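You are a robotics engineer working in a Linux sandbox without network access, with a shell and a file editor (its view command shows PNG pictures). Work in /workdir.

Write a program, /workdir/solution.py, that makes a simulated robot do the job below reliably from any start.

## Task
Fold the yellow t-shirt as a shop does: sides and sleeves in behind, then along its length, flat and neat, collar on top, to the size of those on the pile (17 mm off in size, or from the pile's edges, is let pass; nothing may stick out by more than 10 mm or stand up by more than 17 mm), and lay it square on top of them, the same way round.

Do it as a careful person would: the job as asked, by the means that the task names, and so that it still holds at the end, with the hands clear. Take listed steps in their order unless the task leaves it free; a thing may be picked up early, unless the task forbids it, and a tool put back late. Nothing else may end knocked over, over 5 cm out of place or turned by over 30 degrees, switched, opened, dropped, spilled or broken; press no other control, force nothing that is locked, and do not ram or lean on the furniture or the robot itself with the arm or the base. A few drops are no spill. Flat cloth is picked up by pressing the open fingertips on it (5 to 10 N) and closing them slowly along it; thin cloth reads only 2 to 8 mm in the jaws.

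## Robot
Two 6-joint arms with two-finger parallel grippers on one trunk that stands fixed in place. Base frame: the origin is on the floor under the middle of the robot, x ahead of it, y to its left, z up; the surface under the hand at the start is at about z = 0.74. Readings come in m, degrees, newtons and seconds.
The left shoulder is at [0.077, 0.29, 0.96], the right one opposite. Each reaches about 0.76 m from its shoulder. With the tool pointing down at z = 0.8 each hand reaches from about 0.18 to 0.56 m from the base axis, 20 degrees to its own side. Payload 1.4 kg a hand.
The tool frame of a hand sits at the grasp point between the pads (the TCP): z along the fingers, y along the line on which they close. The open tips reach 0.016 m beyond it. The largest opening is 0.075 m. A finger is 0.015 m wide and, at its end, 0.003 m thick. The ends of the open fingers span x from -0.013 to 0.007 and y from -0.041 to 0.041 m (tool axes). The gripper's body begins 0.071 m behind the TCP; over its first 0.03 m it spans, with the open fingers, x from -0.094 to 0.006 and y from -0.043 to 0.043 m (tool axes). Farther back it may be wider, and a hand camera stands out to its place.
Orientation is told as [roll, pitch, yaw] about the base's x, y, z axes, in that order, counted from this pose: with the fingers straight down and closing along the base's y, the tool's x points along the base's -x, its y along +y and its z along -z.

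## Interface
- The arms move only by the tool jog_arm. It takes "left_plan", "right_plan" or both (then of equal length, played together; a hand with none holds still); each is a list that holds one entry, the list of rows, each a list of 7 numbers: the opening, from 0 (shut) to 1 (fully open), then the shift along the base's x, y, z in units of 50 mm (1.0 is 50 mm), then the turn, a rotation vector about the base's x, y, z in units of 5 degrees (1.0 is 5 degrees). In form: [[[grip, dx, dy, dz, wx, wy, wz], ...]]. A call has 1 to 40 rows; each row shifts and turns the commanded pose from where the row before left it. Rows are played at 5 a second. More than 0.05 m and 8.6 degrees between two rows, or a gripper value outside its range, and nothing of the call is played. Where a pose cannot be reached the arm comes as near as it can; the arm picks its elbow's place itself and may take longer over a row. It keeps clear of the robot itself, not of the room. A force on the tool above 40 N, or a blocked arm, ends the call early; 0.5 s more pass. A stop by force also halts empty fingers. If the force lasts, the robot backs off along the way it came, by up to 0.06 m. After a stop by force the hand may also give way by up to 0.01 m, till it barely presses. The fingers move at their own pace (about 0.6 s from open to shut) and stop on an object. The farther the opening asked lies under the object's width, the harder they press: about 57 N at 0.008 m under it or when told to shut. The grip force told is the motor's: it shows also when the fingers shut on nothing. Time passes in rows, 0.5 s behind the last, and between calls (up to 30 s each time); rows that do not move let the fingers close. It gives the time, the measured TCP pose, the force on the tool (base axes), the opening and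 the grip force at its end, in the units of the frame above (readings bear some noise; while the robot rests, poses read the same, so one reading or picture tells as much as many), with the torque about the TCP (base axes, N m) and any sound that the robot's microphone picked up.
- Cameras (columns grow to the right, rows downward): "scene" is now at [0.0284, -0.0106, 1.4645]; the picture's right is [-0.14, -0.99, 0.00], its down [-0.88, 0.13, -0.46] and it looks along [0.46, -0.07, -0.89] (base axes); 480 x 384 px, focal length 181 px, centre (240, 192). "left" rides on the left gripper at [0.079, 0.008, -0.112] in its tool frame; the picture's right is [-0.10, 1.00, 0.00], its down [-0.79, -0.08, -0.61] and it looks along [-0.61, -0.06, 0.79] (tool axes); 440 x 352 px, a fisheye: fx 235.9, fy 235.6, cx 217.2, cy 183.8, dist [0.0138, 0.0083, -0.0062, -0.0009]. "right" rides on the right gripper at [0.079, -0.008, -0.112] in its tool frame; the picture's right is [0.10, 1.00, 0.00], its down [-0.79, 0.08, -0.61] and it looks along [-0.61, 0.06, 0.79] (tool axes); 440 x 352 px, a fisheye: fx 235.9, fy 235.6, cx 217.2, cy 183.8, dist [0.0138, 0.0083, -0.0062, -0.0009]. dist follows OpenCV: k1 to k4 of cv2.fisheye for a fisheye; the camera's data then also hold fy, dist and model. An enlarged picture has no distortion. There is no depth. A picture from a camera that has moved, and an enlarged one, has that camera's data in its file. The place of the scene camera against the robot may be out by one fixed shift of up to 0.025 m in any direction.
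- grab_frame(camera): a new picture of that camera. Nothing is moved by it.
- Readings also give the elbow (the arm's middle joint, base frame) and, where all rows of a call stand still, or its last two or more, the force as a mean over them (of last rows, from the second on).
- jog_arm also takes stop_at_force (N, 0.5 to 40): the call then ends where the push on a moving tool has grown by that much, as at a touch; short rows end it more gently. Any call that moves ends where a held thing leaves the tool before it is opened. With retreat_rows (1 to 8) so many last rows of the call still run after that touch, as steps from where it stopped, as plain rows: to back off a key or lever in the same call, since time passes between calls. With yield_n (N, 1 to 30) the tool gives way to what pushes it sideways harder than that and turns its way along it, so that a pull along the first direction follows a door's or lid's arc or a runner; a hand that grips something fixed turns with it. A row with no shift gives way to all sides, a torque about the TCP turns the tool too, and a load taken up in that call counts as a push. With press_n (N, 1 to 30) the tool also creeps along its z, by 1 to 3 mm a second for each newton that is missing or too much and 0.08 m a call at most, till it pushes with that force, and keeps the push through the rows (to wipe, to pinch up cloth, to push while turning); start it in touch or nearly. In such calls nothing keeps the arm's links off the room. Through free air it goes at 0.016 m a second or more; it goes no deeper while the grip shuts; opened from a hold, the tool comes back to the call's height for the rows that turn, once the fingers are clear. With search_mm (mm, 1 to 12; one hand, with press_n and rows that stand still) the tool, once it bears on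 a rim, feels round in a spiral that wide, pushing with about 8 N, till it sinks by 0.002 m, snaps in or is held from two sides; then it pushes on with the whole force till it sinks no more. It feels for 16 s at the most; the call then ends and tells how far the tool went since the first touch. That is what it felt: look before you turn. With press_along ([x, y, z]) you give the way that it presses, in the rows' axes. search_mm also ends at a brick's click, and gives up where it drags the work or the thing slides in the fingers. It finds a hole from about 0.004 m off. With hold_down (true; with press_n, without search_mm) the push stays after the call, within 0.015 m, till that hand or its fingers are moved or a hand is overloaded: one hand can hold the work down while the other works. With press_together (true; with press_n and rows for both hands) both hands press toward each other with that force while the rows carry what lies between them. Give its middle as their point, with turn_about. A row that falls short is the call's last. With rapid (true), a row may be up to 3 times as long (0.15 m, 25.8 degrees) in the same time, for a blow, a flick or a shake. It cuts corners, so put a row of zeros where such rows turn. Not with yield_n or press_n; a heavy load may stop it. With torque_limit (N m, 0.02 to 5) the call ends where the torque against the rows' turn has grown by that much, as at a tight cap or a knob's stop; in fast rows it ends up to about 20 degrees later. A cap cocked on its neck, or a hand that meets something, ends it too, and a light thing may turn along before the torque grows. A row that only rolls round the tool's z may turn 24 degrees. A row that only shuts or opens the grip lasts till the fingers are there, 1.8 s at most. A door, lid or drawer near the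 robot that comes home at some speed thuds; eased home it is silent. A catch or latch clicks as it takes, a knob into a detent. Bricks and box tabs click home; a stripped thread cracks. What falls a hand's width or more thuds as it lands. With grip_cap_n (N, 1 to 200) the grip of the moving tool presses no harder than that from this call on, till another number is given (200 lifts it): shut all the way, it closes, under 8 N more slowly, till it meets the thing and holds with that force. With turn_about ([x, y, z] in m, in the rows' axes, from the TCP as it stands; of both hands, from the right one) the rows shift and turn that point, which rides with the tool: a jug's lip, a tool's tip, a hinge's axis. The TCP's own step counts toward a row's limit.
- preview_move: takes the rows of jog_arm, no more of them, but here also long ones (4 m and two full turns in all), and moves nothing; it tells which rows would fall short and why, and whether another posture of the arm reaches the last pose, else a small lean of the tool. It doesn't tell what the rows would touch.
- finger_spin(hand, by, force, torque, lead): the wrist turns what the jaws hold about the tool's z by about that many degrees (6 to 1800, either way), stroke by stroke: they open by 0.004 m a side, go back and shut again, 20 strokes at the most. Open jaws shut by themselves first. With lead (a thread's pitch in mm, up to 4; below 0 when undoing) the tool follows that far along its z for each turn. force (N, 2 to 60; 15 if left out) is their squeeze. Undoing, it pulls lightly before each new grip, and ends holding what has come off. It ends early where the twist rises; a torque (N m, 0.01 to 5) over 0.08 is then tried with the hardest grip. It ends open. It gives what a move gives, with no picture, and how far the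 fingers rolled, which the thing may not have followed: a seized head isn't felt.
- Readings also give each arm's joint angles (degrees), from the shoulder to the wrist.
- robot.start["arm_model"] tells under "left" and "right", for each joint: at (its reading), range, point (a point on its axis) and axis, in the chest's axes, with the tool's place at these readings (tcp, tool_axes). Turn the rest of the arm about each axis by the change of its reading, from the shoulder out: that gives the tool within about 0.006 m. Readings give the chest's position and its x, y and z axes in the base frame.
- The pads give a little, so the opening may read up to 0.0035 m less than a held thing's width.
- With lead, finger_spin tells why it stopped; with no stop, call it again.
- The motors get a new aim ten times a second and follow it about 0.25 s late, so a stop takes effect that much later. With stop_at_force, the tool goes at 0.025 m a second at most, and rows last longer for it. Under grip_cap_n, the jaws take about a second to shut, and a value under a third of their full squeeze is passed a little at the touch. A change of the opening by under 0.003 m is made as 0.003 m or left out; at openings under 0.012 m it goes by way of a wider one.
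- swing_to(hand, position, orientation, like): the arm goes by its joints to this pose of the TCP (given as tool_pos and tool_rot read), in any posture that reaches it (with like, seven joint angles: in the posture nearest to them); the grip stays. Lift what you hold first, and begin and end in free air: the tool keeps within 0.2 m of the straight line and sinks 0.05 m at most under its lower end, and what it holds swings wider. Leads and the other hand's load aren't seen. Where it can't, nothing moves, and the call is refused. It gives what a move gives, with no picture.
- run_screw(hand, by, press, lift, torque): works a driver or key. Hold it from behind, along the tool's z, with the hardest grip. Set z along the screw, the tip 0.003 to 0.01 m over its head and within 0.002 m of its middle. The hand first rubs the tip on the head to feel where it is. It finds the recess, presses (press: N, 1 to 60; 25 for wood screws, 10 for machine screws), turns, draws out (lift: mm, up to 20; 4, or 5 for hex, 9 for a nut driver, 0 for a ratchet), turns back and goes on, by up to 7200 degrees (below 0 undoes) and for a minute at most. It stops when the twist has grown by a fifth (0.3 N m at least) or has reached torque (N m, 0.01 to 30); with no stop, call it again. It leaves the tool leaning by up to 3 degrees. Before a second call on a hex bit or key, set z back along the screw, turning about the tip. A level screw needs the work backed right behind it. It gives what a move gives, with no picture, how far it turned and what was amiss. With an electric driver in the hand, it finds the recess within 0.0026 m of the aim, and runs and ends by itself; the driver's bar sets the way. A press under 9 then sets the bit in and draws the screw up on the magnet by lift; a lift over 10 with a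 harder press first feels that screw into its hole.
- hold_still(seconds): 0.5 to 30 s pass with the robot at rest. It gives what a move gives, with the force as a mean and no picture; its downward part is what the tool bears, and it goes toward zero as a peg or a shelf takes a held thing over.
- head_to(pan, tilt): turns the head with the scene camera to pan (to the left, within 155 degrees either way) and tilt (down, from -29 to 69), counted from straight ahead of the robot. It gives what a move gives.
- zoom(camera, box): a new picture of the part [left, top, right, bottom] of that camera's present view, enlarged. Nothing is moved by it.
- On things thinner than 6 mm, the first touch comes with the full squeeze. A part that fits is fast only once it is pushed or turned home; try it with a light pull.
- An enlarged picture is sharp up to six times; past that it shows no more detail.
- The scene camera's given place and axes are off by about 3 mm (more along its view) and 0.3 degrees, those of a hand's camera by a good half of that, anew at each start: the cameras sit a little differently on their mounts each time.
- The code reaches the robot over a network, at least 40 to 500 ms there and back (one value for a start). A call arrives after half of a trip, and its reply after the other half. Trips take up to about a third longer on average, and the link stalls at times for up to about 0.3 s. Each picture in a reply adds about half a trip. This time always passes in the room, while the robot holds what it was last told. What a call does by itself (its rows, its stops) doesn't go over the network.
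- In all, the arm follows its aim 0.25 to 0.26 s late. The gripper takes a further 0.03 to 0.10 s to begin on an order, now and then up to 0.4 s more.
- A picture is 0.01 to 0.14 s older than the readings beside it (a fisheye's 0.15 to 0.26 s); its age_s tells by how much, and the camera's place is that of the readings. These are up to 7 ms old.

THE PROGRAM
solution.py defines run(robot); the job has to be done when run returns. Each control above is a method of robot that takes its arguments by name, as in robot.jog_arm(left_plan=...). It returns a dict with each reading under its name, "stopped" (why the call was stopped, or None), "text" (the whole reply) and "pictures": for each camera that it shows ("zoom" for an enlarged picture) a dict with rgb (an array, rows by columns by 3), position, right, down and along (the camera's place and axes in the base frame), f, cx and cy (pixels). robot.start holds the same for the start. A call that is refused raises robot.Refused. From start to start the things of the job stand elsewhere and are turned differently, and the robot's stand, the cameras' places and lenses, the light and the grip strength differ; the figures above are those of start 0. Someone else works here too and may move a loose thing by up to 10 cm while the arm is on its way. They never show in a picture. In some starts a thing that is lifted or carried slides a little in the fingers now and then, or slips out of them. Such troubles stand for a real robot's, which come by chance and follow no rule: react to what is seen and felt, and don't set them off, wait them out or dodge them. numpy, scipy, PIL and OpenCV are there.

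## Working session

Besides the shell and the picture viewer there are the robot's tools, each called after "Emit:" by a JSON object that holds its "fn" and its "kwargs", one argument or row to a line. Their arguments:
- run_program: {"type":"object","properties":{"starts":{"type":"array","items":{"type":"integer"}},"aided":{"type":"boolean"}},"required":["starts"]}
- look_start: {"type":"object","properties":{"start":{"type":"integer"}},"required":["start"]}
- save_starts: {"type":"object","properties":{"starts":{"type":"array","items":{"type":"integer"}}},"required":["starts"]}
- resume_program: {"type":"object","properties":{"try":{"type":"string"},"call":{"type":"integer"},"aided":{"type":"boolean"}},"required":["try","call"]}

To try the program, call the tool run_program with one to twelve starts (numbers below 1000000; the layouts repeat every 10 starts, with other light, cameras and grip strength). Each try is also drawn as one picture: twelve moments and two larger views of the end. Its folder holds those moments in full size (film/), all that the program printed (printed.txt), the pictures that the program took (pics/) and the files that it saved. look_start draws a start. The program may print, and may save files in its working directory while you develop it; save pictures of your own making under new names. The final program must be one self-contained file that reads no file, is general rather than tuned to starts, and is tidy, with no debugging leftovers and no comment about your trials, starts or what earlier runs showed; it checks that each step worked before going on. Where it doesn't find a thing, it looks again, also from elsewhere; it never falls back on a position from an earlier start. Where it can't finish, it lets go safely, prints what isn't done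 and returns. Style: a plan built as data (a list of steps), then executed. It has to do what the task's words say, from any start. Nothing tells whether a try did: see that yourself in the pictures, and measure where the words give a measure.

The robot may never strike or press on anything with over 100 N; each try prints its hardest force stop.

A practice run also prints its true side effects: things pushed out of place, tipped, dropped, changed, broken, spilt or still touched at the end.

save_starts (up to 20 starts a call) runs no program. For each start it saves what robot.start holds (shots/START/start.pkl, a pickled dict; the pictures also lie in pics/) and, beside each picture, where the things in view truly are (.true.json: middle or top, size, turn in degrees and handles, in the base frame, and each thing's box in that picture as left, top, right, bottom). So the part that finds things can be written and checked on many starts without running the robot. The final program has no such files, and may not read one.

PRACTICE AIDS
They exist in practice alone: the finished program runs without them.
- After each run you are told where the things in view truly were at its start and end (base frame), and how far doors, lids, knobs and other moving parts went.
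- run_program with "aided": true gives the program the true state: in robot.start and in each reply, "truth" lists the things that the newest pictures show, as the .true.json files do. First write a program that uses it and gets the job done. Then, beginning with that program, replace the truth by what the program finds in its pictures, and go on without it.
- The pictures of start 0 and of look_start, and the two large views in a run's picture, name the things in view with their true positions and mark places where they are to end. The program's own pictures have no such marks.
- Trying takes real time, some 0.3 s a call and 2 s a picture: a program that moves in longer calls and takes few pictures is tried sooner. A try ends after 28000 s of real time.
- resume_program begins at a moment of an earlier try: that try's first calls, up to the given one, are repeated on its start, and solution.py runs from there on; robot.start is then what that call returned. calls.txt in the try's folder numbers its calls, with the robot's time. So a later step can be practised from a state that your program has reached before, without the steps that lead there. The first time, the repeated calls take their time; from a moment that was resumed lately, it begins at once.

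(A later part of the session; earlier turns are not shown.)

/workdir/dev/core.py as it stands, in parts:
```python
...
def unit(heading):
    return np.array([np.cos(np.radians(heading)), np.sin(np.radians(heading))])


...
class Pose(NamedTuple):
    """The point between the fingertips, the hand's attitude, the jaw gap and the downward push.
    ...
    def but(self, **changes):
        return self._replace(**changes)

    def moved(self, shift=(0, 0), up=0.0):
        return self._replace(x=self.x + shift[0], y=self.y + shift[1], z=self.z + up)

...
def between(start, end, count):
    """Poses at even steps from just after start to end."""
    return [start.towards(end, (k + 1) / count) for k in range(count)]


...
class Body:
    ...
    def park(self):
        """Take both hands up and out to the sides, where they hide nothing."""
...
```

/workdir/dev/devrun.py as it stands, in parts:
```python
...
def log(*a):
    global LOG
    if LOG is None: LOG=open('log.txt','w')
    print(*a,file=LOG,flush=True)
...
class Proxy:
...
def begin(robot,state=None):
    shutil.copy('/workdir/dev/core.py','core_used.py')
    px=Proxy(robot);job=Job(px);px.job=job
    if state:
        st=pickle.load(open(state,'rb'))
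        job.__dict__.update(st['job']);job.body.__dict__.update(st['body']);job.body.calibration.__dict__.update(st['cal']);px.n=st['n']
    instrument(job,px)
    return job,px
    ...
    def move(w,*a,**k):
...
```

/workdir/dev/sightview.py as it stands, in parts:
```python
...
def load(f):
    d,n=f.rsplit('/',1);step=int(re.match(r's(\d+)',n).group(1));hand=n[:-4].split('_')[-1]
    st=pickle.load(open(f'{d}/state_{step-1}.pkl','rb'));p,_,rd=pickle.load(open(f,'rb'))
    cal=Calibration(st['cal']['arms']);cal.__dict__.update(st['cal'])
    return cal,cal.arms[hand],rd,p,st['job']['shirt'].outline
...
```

View /workdir/dev/m.png

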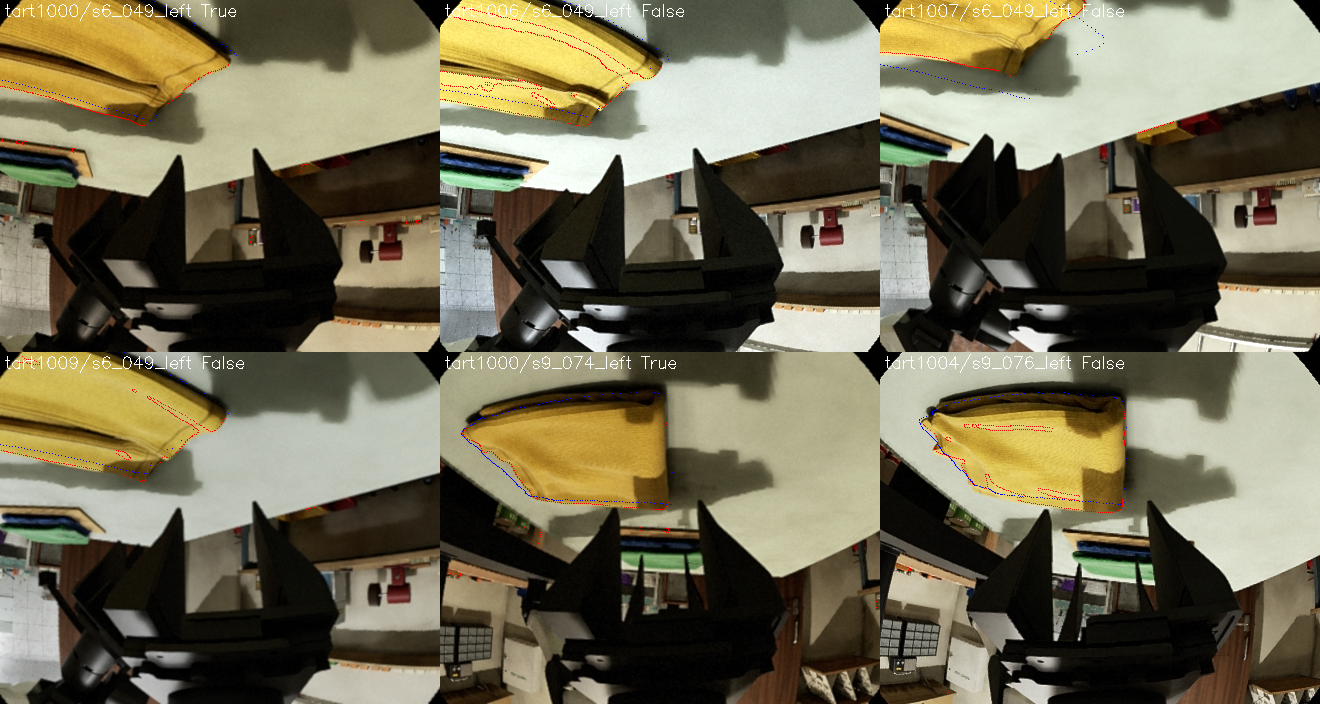

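```bash
cd /workdir; grep -A4 "## 6" runs/027_start1007/log.txt | cut -c1-200; grep -A2 "## 6" runs/027_start1006/log.txt | cut -c1-200; python - <<'E'
import pickle,glob,numpy as np,cv2,sys
sys.path.insert(0,'dev')
from core import *
p,_,rd=pickle.load(open('runs/027_start1007/s6_049_left.pkl','rb'));print({k:v for k,v in p.items() if k!='rgb'},rd['left_tool_pos'],rd['left_tool_rot'])
# chroma histogram over many hand pictures
H=np.zeros((100,130))
for f in glob.glob('runs/027_start*/s[1-9]_*_left.png')+glob.glob('runs/027_start*/s[1-9]_*_right.png'):
    im=cv2.GaussianBlur(cv2.imread(f)[:200].astype('f4'),(0,0),.7);b,g,r=cv2.split(im);m=g>25
    H+=np.histogram2d((b/np.maximum(g,1))[m],(r/np.maximum(g,1))[m],bins=(100,130),range=((0,1.25),(.3,1.925)))[0]
im=cv2.applyColorMap((np.log1p(H)/np.log1p(H.max())*255).astype('u1'),cv2.COLORMAP_INFERNO);im=cv2.resize(im,None,fx=5,fy=5,interpolation=0)
for v in np.arange(.1,1.25,.1): cv2.putText(im,f'{v:.1f}',(0,int(v*400)+4),0,.4,(255,255,255))
for v in np.arange(.4,1.9,.1): cv2.putText(im,f'{v:.1f}',(int((v-.3)*400)-10,495),0,.4,(255,255,255))
cv2.imwrite('dev/m.png',im)
for f,(x,y) in [('runs/027_start1006/s6_049_left.png',(80,30)),('runs/027_start1006/s6_049_left.png',(40,88)),('runs/027_start1004/s9_076_left.png',(130,75)),('runs/027_start1009/s6_049_left.png',(170,60))]: print(cv2.imread(f)[y-1:y+2,x-1:x+2].mean((0,1))[::-1])
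E
```

```text
## 6 fold the hem up to the shoulders
   48 hover      t=91 w=497 l p=[642  71 843] o=[-44  33  -8] err=[ 7.4 -0.3 14.4] F=[ 5.  -1.4  1.6] op=45.0 gf=0
   48 hover      t=91 w=497 r p=[638 -55 843] o=[46 33  8] err=[0.7 0.8 2.5] F=[ 1.4 -0.6  1.5] op=45.0 gf=0
   49 sight l False [ 0.7 53.1]
TROUBLE the left hand does not find the shirt where it was seen
## 6 fold the hem up to the shoulders
   48 hover      t=98 w=513 l p=[648  86 843] o=[-45  33  -8] err=[0.3 0.2 0.2] F=[-13.6   3.3  -1.2] op=44.9 gf=0
   48 hover      t=98 w=513 r p=[646 -46 843] o=[45 33  8] err=[1.2 0.2 2.8] F=[-12.4  -3.9   0.4] op=45.0 gf=0
{'position': array([0.5443, 0.1874, 0.8972]), 'right': array([ 0.7669,  0.6406, -0.0392]), 'down': array([ 0.1871, -0.1647,  0.9685]), 'along': array([ 0.6139, -0.75  , -0.2462]), 'f': 235.9, 'cx': 217.2, 'cy': 183.8, 'fy': 235.6, 'dist': array([ 0.0138,  0.0083, -0.0062, -0.0009]), 'model': 'fisheye', 'age_s': 0.178} [0.6257, 0.0853, 0.8575] [-7.2, -37.4, -41.3]
[253.66666667 238.33333333 130.66666667]
[255.         239.66666667 129.77777778]
[225.77777778 203.88888889 117.33333333]
[202.66666667 182.11111111  99.22222222]
```

View /workdir/dev/m.png

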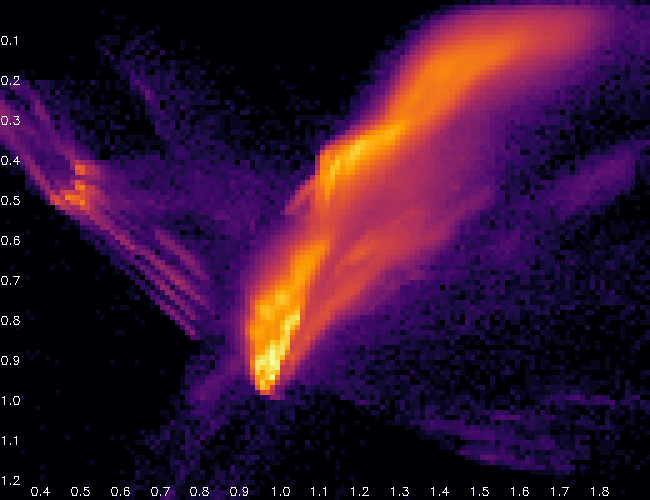

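```bash
cd /workdir
cat > solution.py <<'E'
import sys; sys.path.insert(0,'/workdir/dev')
from devrun import *
def run(robot):
    job,px=begin(robot,'/workdir/runs/027_start1000/state_9.pkl');px.tag='p';body=job.body
    P=job.pile;c=P.middle;h=P.axis
    def show(t):
        r=px.zoom(camera='scene',box=[250,130,350,230]);T={x['name']:x for x in r['truth']}
        log(t,'top',T['yellow t-shirt']['top_z'],T['yellow t-shirt']['centre'],[(T[n]['centre'],T[n]['yaw']) for n in T if 'green' in n])
    def pat(spots,yaw):
        w=[]
        for a,b in spots:
            p=Pose(*(c+a*unit(h)+b*unit(h+90)),.803,yaw,0,0,.05)
            w+=[p.moved(up=.045),p.moved(up=.02),p.moved(up=.008),p,p.but(push=4),p,p.moved(up=.045)]
        body.move({'right':[w[0].but(z=.9),*w]})
    show('before')
    pat([(-.1,.05),(-.1,-.05),(-.085,0)],0);show('fold')
    pat([(.03,0),(-.02,0),(.06,0)],0);show('sleeves')
    body.park();show('parked')
    p=Pose(*(c+.03*unit(h)),.808,0,0,0,.075,2)
    q=p.moved(.015*unit(h)+.008*unit(h+90))
    body.move({'right':[p.but(z=.9,push=0),p.but(z=.83,push=0),p.but(z=.815,push=0),p,p,*between(p,q,5),q,q.but(push=0),q.but(z=.86,push=0)]})
    body.park();show('slid')
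E
```

```text
(no output)
```

Emit:
{"fn": "resume_program", "kwargs": {
  "try": "027_start1000",
  "call": 83,
  "aided": true
}}

```text
start 1000: the program ran to its end; ended at 202 s after 10 calls; force stops 0; side effects: shirt board was pushed out of place; picture: runs/028_start1000/film.png
truly, at the start (base frame, m): yellow t-shirt middle [0.549, -0.022, 0.742], its own corners (two of the hem, then the upper outer ends) [[0.32, -0.191, 0.742], [0.316, 0.142, 0.742], [0.661, 0.232, 0.743], [0.667, -0.273, 0.743]], the middle of its top edge [0.752, -0.019, 0.742], 100% lying open; folded green t-shirt middle [0.484, -0.418, 0.78], turned -74.0 degrees; folded blue t-shirt middle [0.493, -0.406, 0.759], turned -76.0 degrees; linen board middle [0.487, -0.412, 0.744], turned -75.0 degrees
truly, at the end (base frame, m): yellow t-shirt middle [0.424, -0.213, 0.803], its own corners (two of the hem, then the upper outer ends) [[0.542, -0.151, 0.802], [0.527, -0.275, 0.796], [0.476, -0.259, 0.8], [0.47, -0.162, 0.804]], the middle of its top edge [0.53, -0.199, 0.795], 28% lying open; folded green t-shirt middle [0.453, -0.219, 0.78], turned -90.0 degrees; folded blue t-shirt middle [0.463, -0.216, 0.759], turned -92.0 degrees; linen board middle [0.458, -0.214, 0.744], turned -91.0 degrees
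```

```bash
cd /workdir; cut -c1-170 runs/028_start1000/log.txt | grep -v "p=\[ *200"; python dev/ortho.py c=3 s=1.4 g=0 w=.3 runs/028_start1000/p_084_zoom.pkl $(ls runs/028_start1000/p_*zoom.pkl | tail -2)
```

```text
before top 0.828 [0.424, -0.213, 0.804] [([0.453, -0.219, 0.78], -90.0)]
   85 pat        t=183 w=35 r p=[ 350 -224  848] o=[0 0 0] err=[ 0.1 -1.6 -0.8] F=[ 0.4  0.3 -4.2] op=50.2 gf=0
fold top 0.827 [0.422, -0.213, 0.803] [([0.453, -0.219, 0.78], -90.0)]
   87 pat        t=190 w=84 r p=[ 495 -220  848] o=[0 0 0] err=[-0.5 -2.8 -4.8] F=[-0.4 -0.4 -2.6] op=50.2 gf=0
sleeves top 0.825 [0.422, -0.213, 0.803] [([0.453, -0.219, 0.78], -90.0)]
parked top 0.825 [0.422, -0.213, 0.803] [([0.453, -0.219, 0.78], -90.0)]
   91 run        t=199 w=117 r p=[ 480 -212  860] o=[0 0 0] err=[-2.3 -1.6 -3.2] F=[-10.   -2.5  -3.9] op=75.0 gf=0
slid top 0.826 [0.424, -0.213, 0.803] [([0.453, -0.219, 0.78], -90.0)]
(420, 1260, 3)
```

View /workdir/dev/m.png

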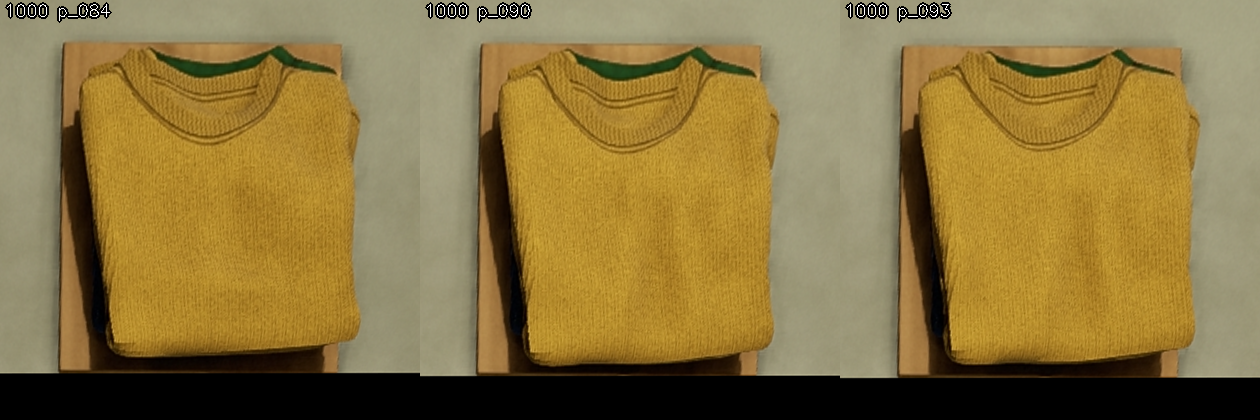

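```bash
cd /workdir && wc -l dev/parts/*.py dev/*.py && cat dev/parts/a_head.py dev/parts/b_arm.py
```

```text
    42 dev/parts/a_head.py
   168 dev/parts/b_arm.py
   182 dev/parts/c_see.py
    79 dev/parts/d_cal.py
    95 dev/parts/e_body.py
   269 dev/parts/f_job.py
    20 dev/an1.py
    55 dev/an2.py
    23 dev/an3.py
    27 dev/an4.py
    31 dev/arm0.py
    49 dev/arm1.py
     3 dev/build.py
    29 dev/col.py
   835 dev/core.py
   102 dev/devrun.py
    96 dev/dry.py
    20 dev/fitview.py
    43 dev/kin.py
    41 dev/lib0.py
    82 dev/lib1.py
   147 dev/lib2.py
    22 dev/mont.py
    23 dev/om.py
    22 dev/ortho.py
    29 dev/sightview.py
    22 dev/vis0.py
  2556 total
"""Fold the yellow t-shirt as a shop does and lay it square on the pile.

Lengths are in metres and angles in degrees, unless a name says otherwise. Headings count from
straight ahead to the left. On a shirt, u runs from the hem to the collar and v to the left of that.
"""
from dataclasses import dataclass, field, replace
from typing import Callable, NamedTuple

import cv2
import numpy as np
from scipy.ndimage import map_coordinates
from scipy.optimize import brentq, least_squares
from scipy.spatial.transform import Rotation

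TABLE = 0.74
HANDS = {"left": 1, "right": -1}


class Trouble(Exception):
    """A step did not go as it should."""


def unit(heading):
    return np.array([np.cos(np.radians(heading)), np.sin(np.radians(heading))])


def heading_of(vector):
    return float(np.degrees(np.arctan2(vector[1], vector[0])))


def wrapped(angle):
    return (angle + 180) % 360 - 180


def turn(axis, radians):
    """Rotation matrix about the x, y or z axis."""
    c, s = np.cos(radians), np.sin(radians)
    return np.array({"x": [[1, 0, 0], [0, c, -s], [0, s, c]],
                     "y": [[c, 0, s], [0, 1, 0], [-s, 0, c]],
                     "z": [[c, -s, 0], [s, c, 0], [0, 0, 1]]}[axis])


# ---------------------------------------------------------------------------------------------
# The arms

UPPER_ARM = 0.264
FOREARM = np.array([0.245, 0.0, 0.06])
WRIST = 0.074
TIP_TO_WRIST = np.array([0.044, 0.0, 0.1824])
TIP_TO_TCP = np.array([0.0, 0.0, 0.016])
EASY_STRETCH = 0.506                                    # shoulder to wrist, elbow still bent
EASY_WRIST = np.radians(-7)
EASY_TWIST = np.radians(112)
JOINT_STIFFNESS = np.array([80, 80, 80, 10, 10, 10.0])  # N m per radian
JOINT_FRICTION = np.radians([0.2, 0.85, 0.55, 0.55, 0.55, 0.45])
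FULL_GAP = 0.075


class Pose(NamedTuple):
    """The point between the fingertips, the hand's attitude, the jaw gap and the downward push.

    At yaw 0 the jaws close along y and the hand camera is on the robot's side. Pitch leans the
    wrist towards the camera, about the closing line; roll leans it along that line.
    """
    x: float
    y: float
    z: float
    yaw: float = 0.0
    pitch: float = 0.0
    roll: float = 0.0
    gap: float = 0.0
    push: float = 0.0

    @property
    def xy(self):
        return np.array(self[:2])

    @property
    def attitude(self):
        yaw, pitch, roll = np.radians(self[3:6])
        return turn("z", yaw) @ turn("x", roll) @ turn("y", -pitch)

    def but(self, **changes):
        return self._replace(**changes)

    def moved(self, shift=(0, 0), up=0.0):
        return self._replace(x=self.x + shift[0], y=self.y + shift[1], z=self.z + up)

    def towards(self, other, part):
        return Pose(*(np.array(self) * (1 - part) + np.array(other) * part))


def between(start, end, count):
    """Poses at even steps from just after start to end."""
    return [start.towards(end, (k + 1) / count) for k in range(count)]


def arc(start, end, height, count):
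    """Poses along half an ellipse from just after start to end."""
    angles = np.linspace(0, np.pi, count + 1)[1:]
    return [start.towards(end, (1 - np.cos(a)) / 2).moved(up=height * np.sin(a)) for a in angles]


class Arm:
    """Kinematics of one arm, and the pose that it was last told to take."""

    def __init__(self, name, readings):
        self.name, self.sign = name, HANDS[name]
        self.shoulder = np.array([0.06, 0.3 * self.sign, 0.96])
        self.origin = np.zeros(2)           # the robot's origin as the scene camera sees it
        self.joint_error = np.zeros(6)      # true joint angles less their readings
        self.leftover = np.zeros(6)         # the tip's shift and turn that these two do not explain
        self.restart(readings)

    @property
    def offset(self):
        return np.r_[self.origin, 0] + self.leftover[:3]

    def forward(self, q):
        """Tip, attitude and Jacobian (shift, then turn) at the joint angles q."""
        a = turn("z", q[0])
        b = a @ turn("y", q[1])
        c = b @ turn("y", q[2])
        d = c @ turn("y", q[3])
        e = d @ turn("x", q[4])
        attitude = e @ turn("z", q[5])
        points = self.shoulder + np.cumsum(
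            [np.zeros(3), 0.02 * a[:, 0], UPPER_ARM * b[:, 2], c @ FOREARM, -WRIST * d[:, 2], np.zeros(3)], axis=0)
        axes = np.array([a[:, 2], a[:, 1], a[:, 1], a[:, 1], d[:, 0], e[:, 2]])
        tip = points[-1] - attitude @ TIP_TO_WRIST
        return tip, attitude, np.vstack([np.cross(axes, tip - points).T, axes.T])

    def inverse(self, tip, attitude):
        """Joint angles for a pose, and how far the arm has to stretch for it."""
        wrist = tip + attitude @ TIP_TO_WRIST - self.shoulder
        swing = np.arctan2(wrist[1], wrist[0])
        m = turn("z", -swing) @ attitude
        pitch = np.arctan2(m[0, 2], m[2, 2])
        out = np.hypot(wrist[0], wrist[1]) - 0.02 + WRIST * np.sin(pitch)
        up = wrist[2] + WRIST * np.cos(pitch)
        stretch, fore = np.hypot(out, up), np.linalg.norm(FOREARM)
        bend = np.arccos(np.clip((stretch ** 2 - UPPER_ARM ** 2 - fore ** 2) / (2 * UPPER_ARM * fore), -1, 1))
        shoulder = np.arctan2(out, up) - np.arctan2(fore * np.sin(bend), UPPER_ARM + fore * np.cos(bend))
        elbow = bend - np.arctan2(FOREARM[0], FOREARM[2])
        q = [swing, shoulder, elbow, pitch - shoulder - elbow, -np.arcsin(m[1, 2]), np.arctan2(m[1, 0], m[1, 1])]
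        return np.array(q), stretch

    def reach(self, tip, attitude):
        """Joint angles for a pose; the fingers lean outwards and twist as far as it takes to reach it."""
        swing = turn("z", np.arctan2(*(tip - self.shoulder)[1::-1]))

        def leaning(lean):
            return self.inverse(tip, swing @ turn("y", -lean) @ swing.T @ attitude)

        def strain(lean):
            q, stretch = leaning(lean)
            return max(stretch - EASY_STRETCH, 0.1 * (q[3] - EASY_WRIST))

        for _ in range(6):
            lean = next((lean for lean in np.arange(0, 1.4, 0.05) if strain(lean) <= 0), None)
            if lean is None:
                break
            q, _ = leaning(lean and brentq(strain, lean - 0.05, lean, xtol=1e-4))
            excess = q[5] - np.clip(q[5], -EASY_TWIST, EASY_TWIST)
            if abs(excess) < 0.005:
                return q
            attitude = attitude @ turn("z", -excess)
        raise Trouble(f"the {self.name} hand cannot reach {np.round(tip, 2)}")

    def level(self, pose, limit):
        """A pose pitched on towards a limit until the arm reaches it with no other lean."""
        for pitch in np.linspace(pose.pitch, limit, 60):
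            if self.inverse(np.array(pose[:3]) - self.offset, pose.but(pitch=pitch).attitude)[1] <= EASY_STRETCH:
                break
        return pose.but(pitch=pitch)

    def read(self, readings):
        """Tip and attitude as the motors tell them."""
        attitude = Rotation.from_euler("xyz", readings[self.name + "_tool_rot"], degrees=True).as_matrix()
        return np.array(readings[self.name + "_tool_pos"]) - attitude @ TIP_TO_TCP, attitude

    def tip(self, readings):
        """Where the tip truly is, as far as its errors are known."""
        q, _ = self.inverse(*self.read(readings))
        return self.forward(q + self.joint_error)[0] + self.offset

    def restart(self, readings):
        """Take the measured pose as the commanded one, as the robot does after a stop."""
        tip, attitude = self.read(readings)
        self.told = tip + attitude @ TIP_TO_TCP, attitude
        self.q, self.slip = self.inverse(tip, attitude)[0], np.zeros(6)
        yaw, roll, pitch = Rotation.from_matrix(attitude).as_euler("ZXY", degrees=True)
        shut = readings[self.name + "_grasp_force"] > 5
        self.pose = Pose(*self.tip(readings), yaw, -pitch, roll, 0.0 if shut else readings[self.name + "_opening"])

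    def row(self, pose):
        """The jog row to a pose. It aims beyond it by what the soft joints give under friction and push."""
        unturn = Rotation.from_rotvec(-self.leftover[3:]).as_matrix()
        q = self.reach(np.array(pose[:3]) - self.offset, unturn @ pose.attitude) - self.joint_error
        self.slip = np.clip(self.slip + (q - self.q) / np.radians(0.4), -1, 1)
        self.q, self.pose = q, pose
        give = -pose.push * self.forward(q)[2][2] / JOINT_STIFFNESS
        tip, attitude, _ = self.forward(q + JOINT_FRICTION * self.slip + give)
        tcp = tip + attitude @ TIP_TO_TCP
        spin = Rotation.from_matrix(attitude @ self.told[1].T).as_rotvec(degrees=True)
        row = np.r_[np.clip(pose.gap / FULL_GAP, 0, 1), (tcp - self.told[0]) / 0.05, spin / 5]
        self.told = tcp, attitude
        return row
```

```bash
cd /workdir && cat dev/parts/c_see.py dev/parts/d_cal.py
```

```text
# ---------------------------------------------------------------------------------------------
# Pictures

def yellow(r, g, b):
    """Above zero where a pixel shows the yellow shirt."""
    return np.minimum(0.55 * g - b, np.minimum(r - 0.92 * g, g - 0.55 * r)) - 2


def green(r, g, b):
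    """Above zero where a pixel shows the top shirt of the pile."""
    return np.minimum(0.8 * g - r, 0.8 * g - b) - 2


def pixels_of(picture, points):
    """Where points appear in a picture without distortion."""
    rays = points - picture["position"]
    depth = rays @ picture["along"]
    return np.stack([picture["cx"] + picture["f"] * (rays @ picture["right"]) / depth,
                     picture["cy"] + picture["f"] * (rays @ picture["down"]) / depth], axis=-1)


def rays_of(picture, pixels):
    """Directions in which a fisheye camera sees pixels."""
    plane = (pixels + 0.5 - [picture["cx"], picture["cy"]]) / [picture["f"], picture["fy"]]
    radius = angle = np.linalg.norm(plane, axis=1) + 1e-9
    for _ in range(5):
        angle = radius / np.polyval([*picture["dist"][::-1], 1], angle ** 2)
    local = np.column_stack([plane * (np.sin(angle) / radius)[:, None], np.cos(angle)])
    return local @ np.array([picture["right"], picture["down"], picture["along"]])


def score_of(rgb, colour):
    return colour(*cv2.split(cv2.GaussianBlur(rgb.astype(np.float32), (0, 0), 0.7)))


def largest_patch(mask):
    """The largest connected patch of a mask, with its holes filled."""
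    mask = cv2.medianBlur(mask.astype(np.uint8), 5)
    contours, _ = cv2.findContours(mask, cv2.RETR_EXTERNAL, cv2.CHAIN_APPROX_NONE)
    patch = np.zeros_like(mask)
    if contours:
        cv2.drawContours(patch, [max(contours, key=cv2.contourArea)], 0, 1, cv2.FILLED)
    return patch


def border_of(patch):
    """The points (column, row) between the pixels of a patch and those beside it."""
    across = np.argwhere(patch[:, 1:] != patch[:, :-1])[:, ::-1] + [0.5, 0]
    down = np.argwhere(patch[1:] != patch[:-1])[:, ::-1] + [0, 0.5]
    return np.vstack([across, down])


class Outline:
    """The largest patch of a colour in a scene picture, seen from above on a level plane."""

    def __init__(self, picture, colour, low, high, level, cell):
        self.low, self.level, self.cell, self.colour = np.array(low), level, cell, colour
        x, y = np.meshgrid(np.arange(low[0], high[0], cell), np.arange(low[1], high[1], cell))
        pixels = (pixels_of(picture, np.dstack([x, y, np.full_like(x, level)])) - 0.5).astype(np.float32)
        self.rgb = cv2.remap(picture["rgb"], pixels, None, cv2.INTER_LINEAR)
        self.patch = largest_patch(score_of(self.rgb, colour) > 0)
        self.area = self.patch.sum() * cell ** 2
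        self.points = self.low + cell * border_of(self.patch)
        inside, outside = (cv2.distanceTransform(m, cv2.DIST_L2, cv2.DIST_MASK_PRECISE)
                           for m in (self.patch, 1 - self.patch))
        self.field = cell * (outside - inside + self.patch - 0.5)

    def distance(self, points):
        """How far points lie outside the patch."""
        return map_coordinates(self.field, ((points - self.low) / self.cell).T[::-1], order=1, mode="nearest")

    def inset(self, point, heading, depth):
        """A point moved along a heading so that the edge lies that deep ahead of it."""
        ways = np.arange(-0.02, depth + 0.03, 0.0005)
        beyond = np.flatnonzero(self.distance(point + ways[:, None] * unit(heading)) > 0)
        return point + (ways[beyond[0]] - depth) * unit(heading) if len(beyond) else point


# ---------------------------------------------------------------------------------------------
# The shirts

HALF_PATTERN = np.array([(0, 0.1665), (0.264, 0.167), (0.2485, 0.205), (0.338, 0.26), (0.346, 0.255), (0.409, 0.141),
                         (0.441, 0.064), (0.452, 0.053), (0.439, 0.033), (0.4345, 0.0)])
PATTERN = np.vstack([HALF_PATTERN, HALF_PATTERN[-2::-1] * [1, -1]])
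BODY_HALF, SHOULDER, COLLAR = 0.1665, 0.43, 0.452
MIDDLE = COLLAR / 2


def outside_polygon(polygon, points):
    """How far points lie outside a polygon."""
    edges = np.roll(polygon, -1, axis=0) - polygon
    rays = points[:, None] - polygon
    along = np.clip((rays * edges).sum(2) / (edges * edges).sum(1), 0, 1)
    distance = np.linalg.norm(rays - along[..., None] * edges, axis=2).min(1)
    spans = (rays[..., 1] < 0) != (rays[..., 1] < edges[:, 1])
    before = (rays[..., 1] * edges[:, 0] - rays[..., 0] * edges[:, 1]) * edges[:, 1] > 0
    return np.where((spans & before).sum(1) % 2, -distance, distance)


@dataclass
class Shirt:
    """Where a shirt lies, and where its creases are.

    The creases "left" and "right" hold their distance from the middle line at the hem and at the
    shoulder; the crease "end" holds its u at the left and at the right.
    """
    centre: np.ndarray
    heading: float
    creases: dict = field(default_factory=dict)
    outline: Outline = None

    def at(self, u, v):
        return self.centre + (u - MIDDLE) * unit(self.heading) + v * unit(self.heading + 90)

    def local(self, points):
        return (points - self.centre) @ np.array([unit(self.heading), unit(self.heading + 90)]).T + [MIDDLE, 0]

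    def half_width(self, side, u):
        hem, shoulder = self.creases.get(side, (BODY_HALF, BODY_HALF))
        return hem + (shoulder - hem) * u / SHOULDER

    def end(self, v):
        left, right = self.creases.get("end", (0, 0))
        return (left + right) / 2 + (left - right) * v / 0.19

    def across(self, u):
        """The v of the middle between the two side creases."""
        return (self.half_width("left", u) - self.half_width("right", u)) / 2 if len(self.creases) > 1 else 0.0

    @property
    def axis(self):
        """The heading of the line midway between the sides."""
        return self.heading + heading_of([SHOULDER, self.across(SHOULDER) - self.across(0)])

    @property
    def length(self):
        return COLLAR - self.end(0)

    @property
    def width(self):
        return sum(self.half_width(side, COLLAR - self.length / 2) for side in HANDS)

    @property
    def middle(self):
        u = COLLAR - self.length / 2
        return self.at(u, self.across(u))

    def distance(self, points):
        """How far points lie outside the shirt as it should look with these creases."""
        local = self.local(points)
        u, v = local.T
        distances = [outside_polygon(PATTERN, local), self.end(v) - u]
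        distances += [sign * v - self.half_width(side, u) for side, sign in HANDS.items() if side in self.creases]
        return np.max(distances, axis=0)

    def placed(self, outline, span):
        """This shirt, laid roughly on an outline and turned by up to span degrees."""
        grid = self.centre + np.mgrid[-0.3:0.3:0.015, -0.3:0.3:0.015].reshape(2, -1).T
        u, v = self.local(grid[self.distance(grid) < 0]).mean(0)
        weight = outline.low + outline.cell * np.argwhere(outline.patch).mean(0)[::-1]
        points = outline.points[::max(1, len(outline.points) // 100)]
        shirts = [replace(self, heading=self.heading + twist) for twist in range(-span, span + 1, 5)]
        shirts = [replace(shirt, centre=shirt.centre + weight - shirt.at(u, v)) for shirt in shirts]
        return min(shirts, key=lambda shirt: np.abs(shirt.distance(points)).mean())

    def fitted(self, outline, camera=None):
        """This shirt, moved onto an outline. With the camera's place, also how much higher that truly is."""
        points = outline.points[::max(1, len(outline.points) // 300)]

        def shirt(x):
            return Shirt(x[:2], 100 * x[2], dict(zip(self.creases, x[4:].reshape(-1, 2))), outline)

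        def misses(x):
            seen = points if camera is None else points + (points - camera[:2]) * x[3] / (camera[2] - outline.level)
            return np.r_[shirt(x).distance(seen), 0.02 * (x - guess)[3:]]

        x = guess = np.r_[self.centre, self.heading / 100, 0, np.ravel(list(self.creases.values()))]
        for loss, scale in ("soft_l1", 0.005), ("cauchy", 0.002):
            x = least_squares(misses, x, loss=loss, f_scale=scale, max_nfev=15, xtol=1e-4).x
        return shirt(x), x[3]


# ---------------------------------------------------------------------------------------------
# Hand and eye

class Calibration:
    """A running estimate of where the scene camera sees the robot's origin, and of the arms' joint errors.

    All places are kept as the scene camera sees them. Each sighting lays what a hand camera sees
    of a shirt's edge onto that edge as the scene camera saw it.
    """
    CAMERA_SPREAD = 0.013
    JOINT_SPREAD = np.radians([0.6, 0.6, 0.8, 2.0, 2.0, 2.0])
    POSE_SPREAD = np.r_[[0.0025] * 3, np.radians([0.7] * 3)]
    JOINTS = {"left": slice(2, 8), "right": slice(8, 14)}

    def __init__(self, arms):
        self.arms = arms
        self.state = np.zeros(14)
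        self.spread = np.diag(np.r_[[self.CAMERA_SPREAD] * 2, self.JOINT_SPREAD, self.JOINT_SPREAD] ** 2)

    @property
    def origin(self):
        return self.state[:2]

    @staticmethod
    def edge_rays(picture, colour):
        """Rays to the edges of a colour that border on neither the fingers nor the picture's rim."""
        patch = cv2.medianBlur((score_of(picture["rgb"], colour) > 0).astype(np.uint8), 5)
        blind = cv2.GaussianBlur(picture["rgb"].max(2), (0, 0), 1) < 0.3 * np.percentile(picture["rgb"].max(2), 80)
        blind = cv2.dilate(blind.astype(np.uint8), np.ones((7, 7), np.uint8))
        pixels = border_of(patch)
        return rays_of(picture, pixels[blind[tuple(pixels.astype(int).T[::-1])] == 0])

    def sight(self, arm, readings, picture, outline):
        """Refine the estimate from one hand camera's picture. False if the picture does not fit the outline."""
        tip, attitude = arm.read(readings)
        model = np.zeros((6, 14))
        model[:2, :2] = np.eye(2)
        model[:, self.JOINTS[arm.name]] = arm.forward(arm.inverse(tip, attitude)[0])[2]
        expected = model @ self.state
        doubt = model @ self.spread @ model.T + np.diag(self.POSE_SPREAD ** 2)
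        weight = np.linalg.inv(doubt)

        def landings(error, rays):
            spin = Rotation.from_rotvec(error[3:]).as_matrix()
            eye, rays = tip + error[:3] + spin @ (picture["position"] - tip), rays @ spin.T
            way = (outline.level - eye[2]) / np.minimum(rays[:, 2], -0.05)
            return eye[:2] + rays[:, :2] * way[:, None], way

        rays = self.edge_rays(picture, outline.colour)
        points, way = landings(expected, rays)
        near = np.flatnonzero((way < 0.33) & (np.abs(outline.distance(points)) < 0.05))
        if len(near) < 60:
            return False
        near = near[::max(1, len(near) // 250)]
        rays, blur = rays[near], 0.0007 + 0.04 * way[near] ** 2

        def misses(error):
            return outline.distance(landings(error, rays)[0]) / blur

        error = expected
        for scale in np.geomspace(15, 1.5, 14):
            miss = misses(error)
            slope = np.array([misses(error + step) - misses(error - step) for step in 5e-4 * np.eye(6)]).T / 1e-3
            trust = min(1, 25 / len(miss)) * (1.5 / scale) / (1 + (miss / scale) ** 2)
            sharpness = weight + slope.T @ (slope * trust[:, None])
            error = error - np.linalg.solve(sharpness, slope.T @ (trust * miss) + weight @ (error - expected))
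        self.fit = np.mean(np.abs(misses(error)) < 2.5), (error - expected) @ weight @ (error - expected)
        if self.fit[0] < 0.45 or self.fit[1] > 40:
            return False
        gain = self.spread @ model.T @ weight
        self.state = self.state + gain @ (error - expected)
        self.spread = self.spread - gain @ (doubt - np.linalg.inv(sharpness)) @ gain.T
        arm.leftover = error - model @ self.state
        for name, each in self.arms.items():
            each.origin, each.joint_error = self.origin, self.state[self.JOINTS[name]]
        self.last = expected, error, np.sqrt(np.diag(np.linalg.inv(sharpness)))
        return True
```

```bash
cd /workdir && cat dev/parts/e_body.py
```

```text
class Body:
    """The robot's moves and looks."""
    VIEWS = (0, 58), (-20, 58), (20, 58), (0, 45)
    TABLE_TOP = (0.12, -0.68), (0.95, 0.62)

    def __init__(self, robot):
        self.robot, self.readings = robot, robot.start
        self.arms = {name: Arm(name, robot.start) for name in HANDS}
        self.calibration = Calibration(self.arms)
        self.camera_rise = 0.0
        self.view = None

    def pose(self, hand):
        return self.arms[hand].pose

    def tip(self, hand):
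        return self.arms[hand].tip(self.readings)

    def holds(self, hand):
        """Whether there is cloth in a hand's shut jaws."""
        if self.readings[hand + "_grasp_force"] < 8:
            self.readings = self.robot.hold_still(seconds=0.5)
        return self.readings[hand + "_opening"] > 0.0008

    def place(self, x, y):
        """A place given from the robot's origin."""
        return self.calibration.origin + [x, y]

    def move(self, waypoints, step=0.045, **options):
        """Lead the hands through their waypoints together; each leg takes one row or more."""
        paths = {hand: [] for hand in waypoints}
        for leg in zip(*waypoints.values()):
            ends = dict(zip(waypoints, leg))
            starts = {hand: path[-1] if path else self.pose(hand) for hand, path in paths.items()}
            changes = [np.subtract(ends[hand], starts[hand]) for hand in ends]
            count = int(max(max(np.linalg.norm(c[:3]) / step, np.linalg.norm(c[3:6]) / 7.5) for c in changes)) + 1
            for hand, path in paths.items():
                path += between(starts[hand], ends[hand], count)
        plans = {hand: [] for hand in waypoints}
        for poses in zip(*paths.values()):
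            rows = {hand: self.arms[hand].row(pose) for hand, pose in zip(paths, poses)}
            parts = int(max(max(np.linalg.norm(r[1:4]) / 0.98, np.linalg.norm(r[4:]) / 1.7) for r in rows.values())) + 1
            for hand, row in rows.items():
                plans[hand] += [[float(row[0]), *map(float, row[1:] / parts)]] * parts
        for first in range(0, max(map(len, plans.values())), 40):
            self.readings = self.robot.jog_arm(
                **{hand + "_plan": [plan[first:first + 40]] for hand, plan in plans.items()}, **options)
            stop = self.readings["stopped"] or "out of reach" in self.readings["text"] and "out of reach"
            if stop:
                for hand in waypoints:
                    self.arms[hand].restart(self.readings)
                raise Trouble(f"a move ended early ({stop})")

    def park(self):
        """Take both hands up and out to the sides, where they hide nothing."""
        waypoints = {}
        for hand, sign in HANDS.items():
            now, rest = self.pose(hand), Pose(0.2, 0.52 * sign, 0.92)
            if np.linalg.norm(now.xy - rest.xy) > 0.01:
                waypoints[hand] = [now.but(z=max(now.z, 0.86), push=0), rest]
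        if waypoints:
            self.move(waypoints)

    def hover(self, poses, outline, height=0.03):
        """Bring the hands over their poses and sight the outline from there."""
        self.move({hand: [pose.but(z=0.88, push=0), pose.but(push=0).moved(up=height)] for hand, pose in poses.items()})
        for hand in poses if outline else ():
            picture = self.robot.grab_frame(camera=hand)["pictures"][hand]
            if not self.calibration.sight(self.arms[hand], self.readings, picture, outline):
                raise Trouble(f"the {hand} hand does not find the shirt where it was seen")

    def scene(self, reply, name):
        picture = reply["pictures"][name]
        return {**picture, "position": np.add(picture["position"], [0, 0, self.camera_rise])}

    def survey(self, colour, level):
        """An enlarged scene picture of the largest patch of a colour, and that patch's outline."""
        self.park()
        for view in self.VIEWS:
            if view != self.view:
                self.robot.head_to(pan=view[0], tilt=view[1])
                self.view = view
            wide = self.robot.grab_frame(camera="scene")
            rough = Outline(self.scene(wide, "scene"), colour, *self.TABLE_TOP, level, 0.004)
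            if rough.area < 0.015:
                continue
            low, high = rough.points.min(0), rough.points.max(0)
            corners = [[x, y, level] for x in (low[0], high[0]) for y in (low[1], high[1])]
            pixels = pixels_of(self.scene(wide, "scene"), np.array(corners))
            box = np.r_[pixels.min(0) - 8, pixels.max(0) + 8].clip(0, [480, 384] * 2)
            picture = self.scene(self.robot.zoom(camera="scene", box=box.tolist()), "zoom")
            return picture, Outline(picture, colour, low - 0.06, high + 0.06, level, 0.001)
        raise Trouble(f"the {colour.__name__} shirt is nowhere to be seen")
```

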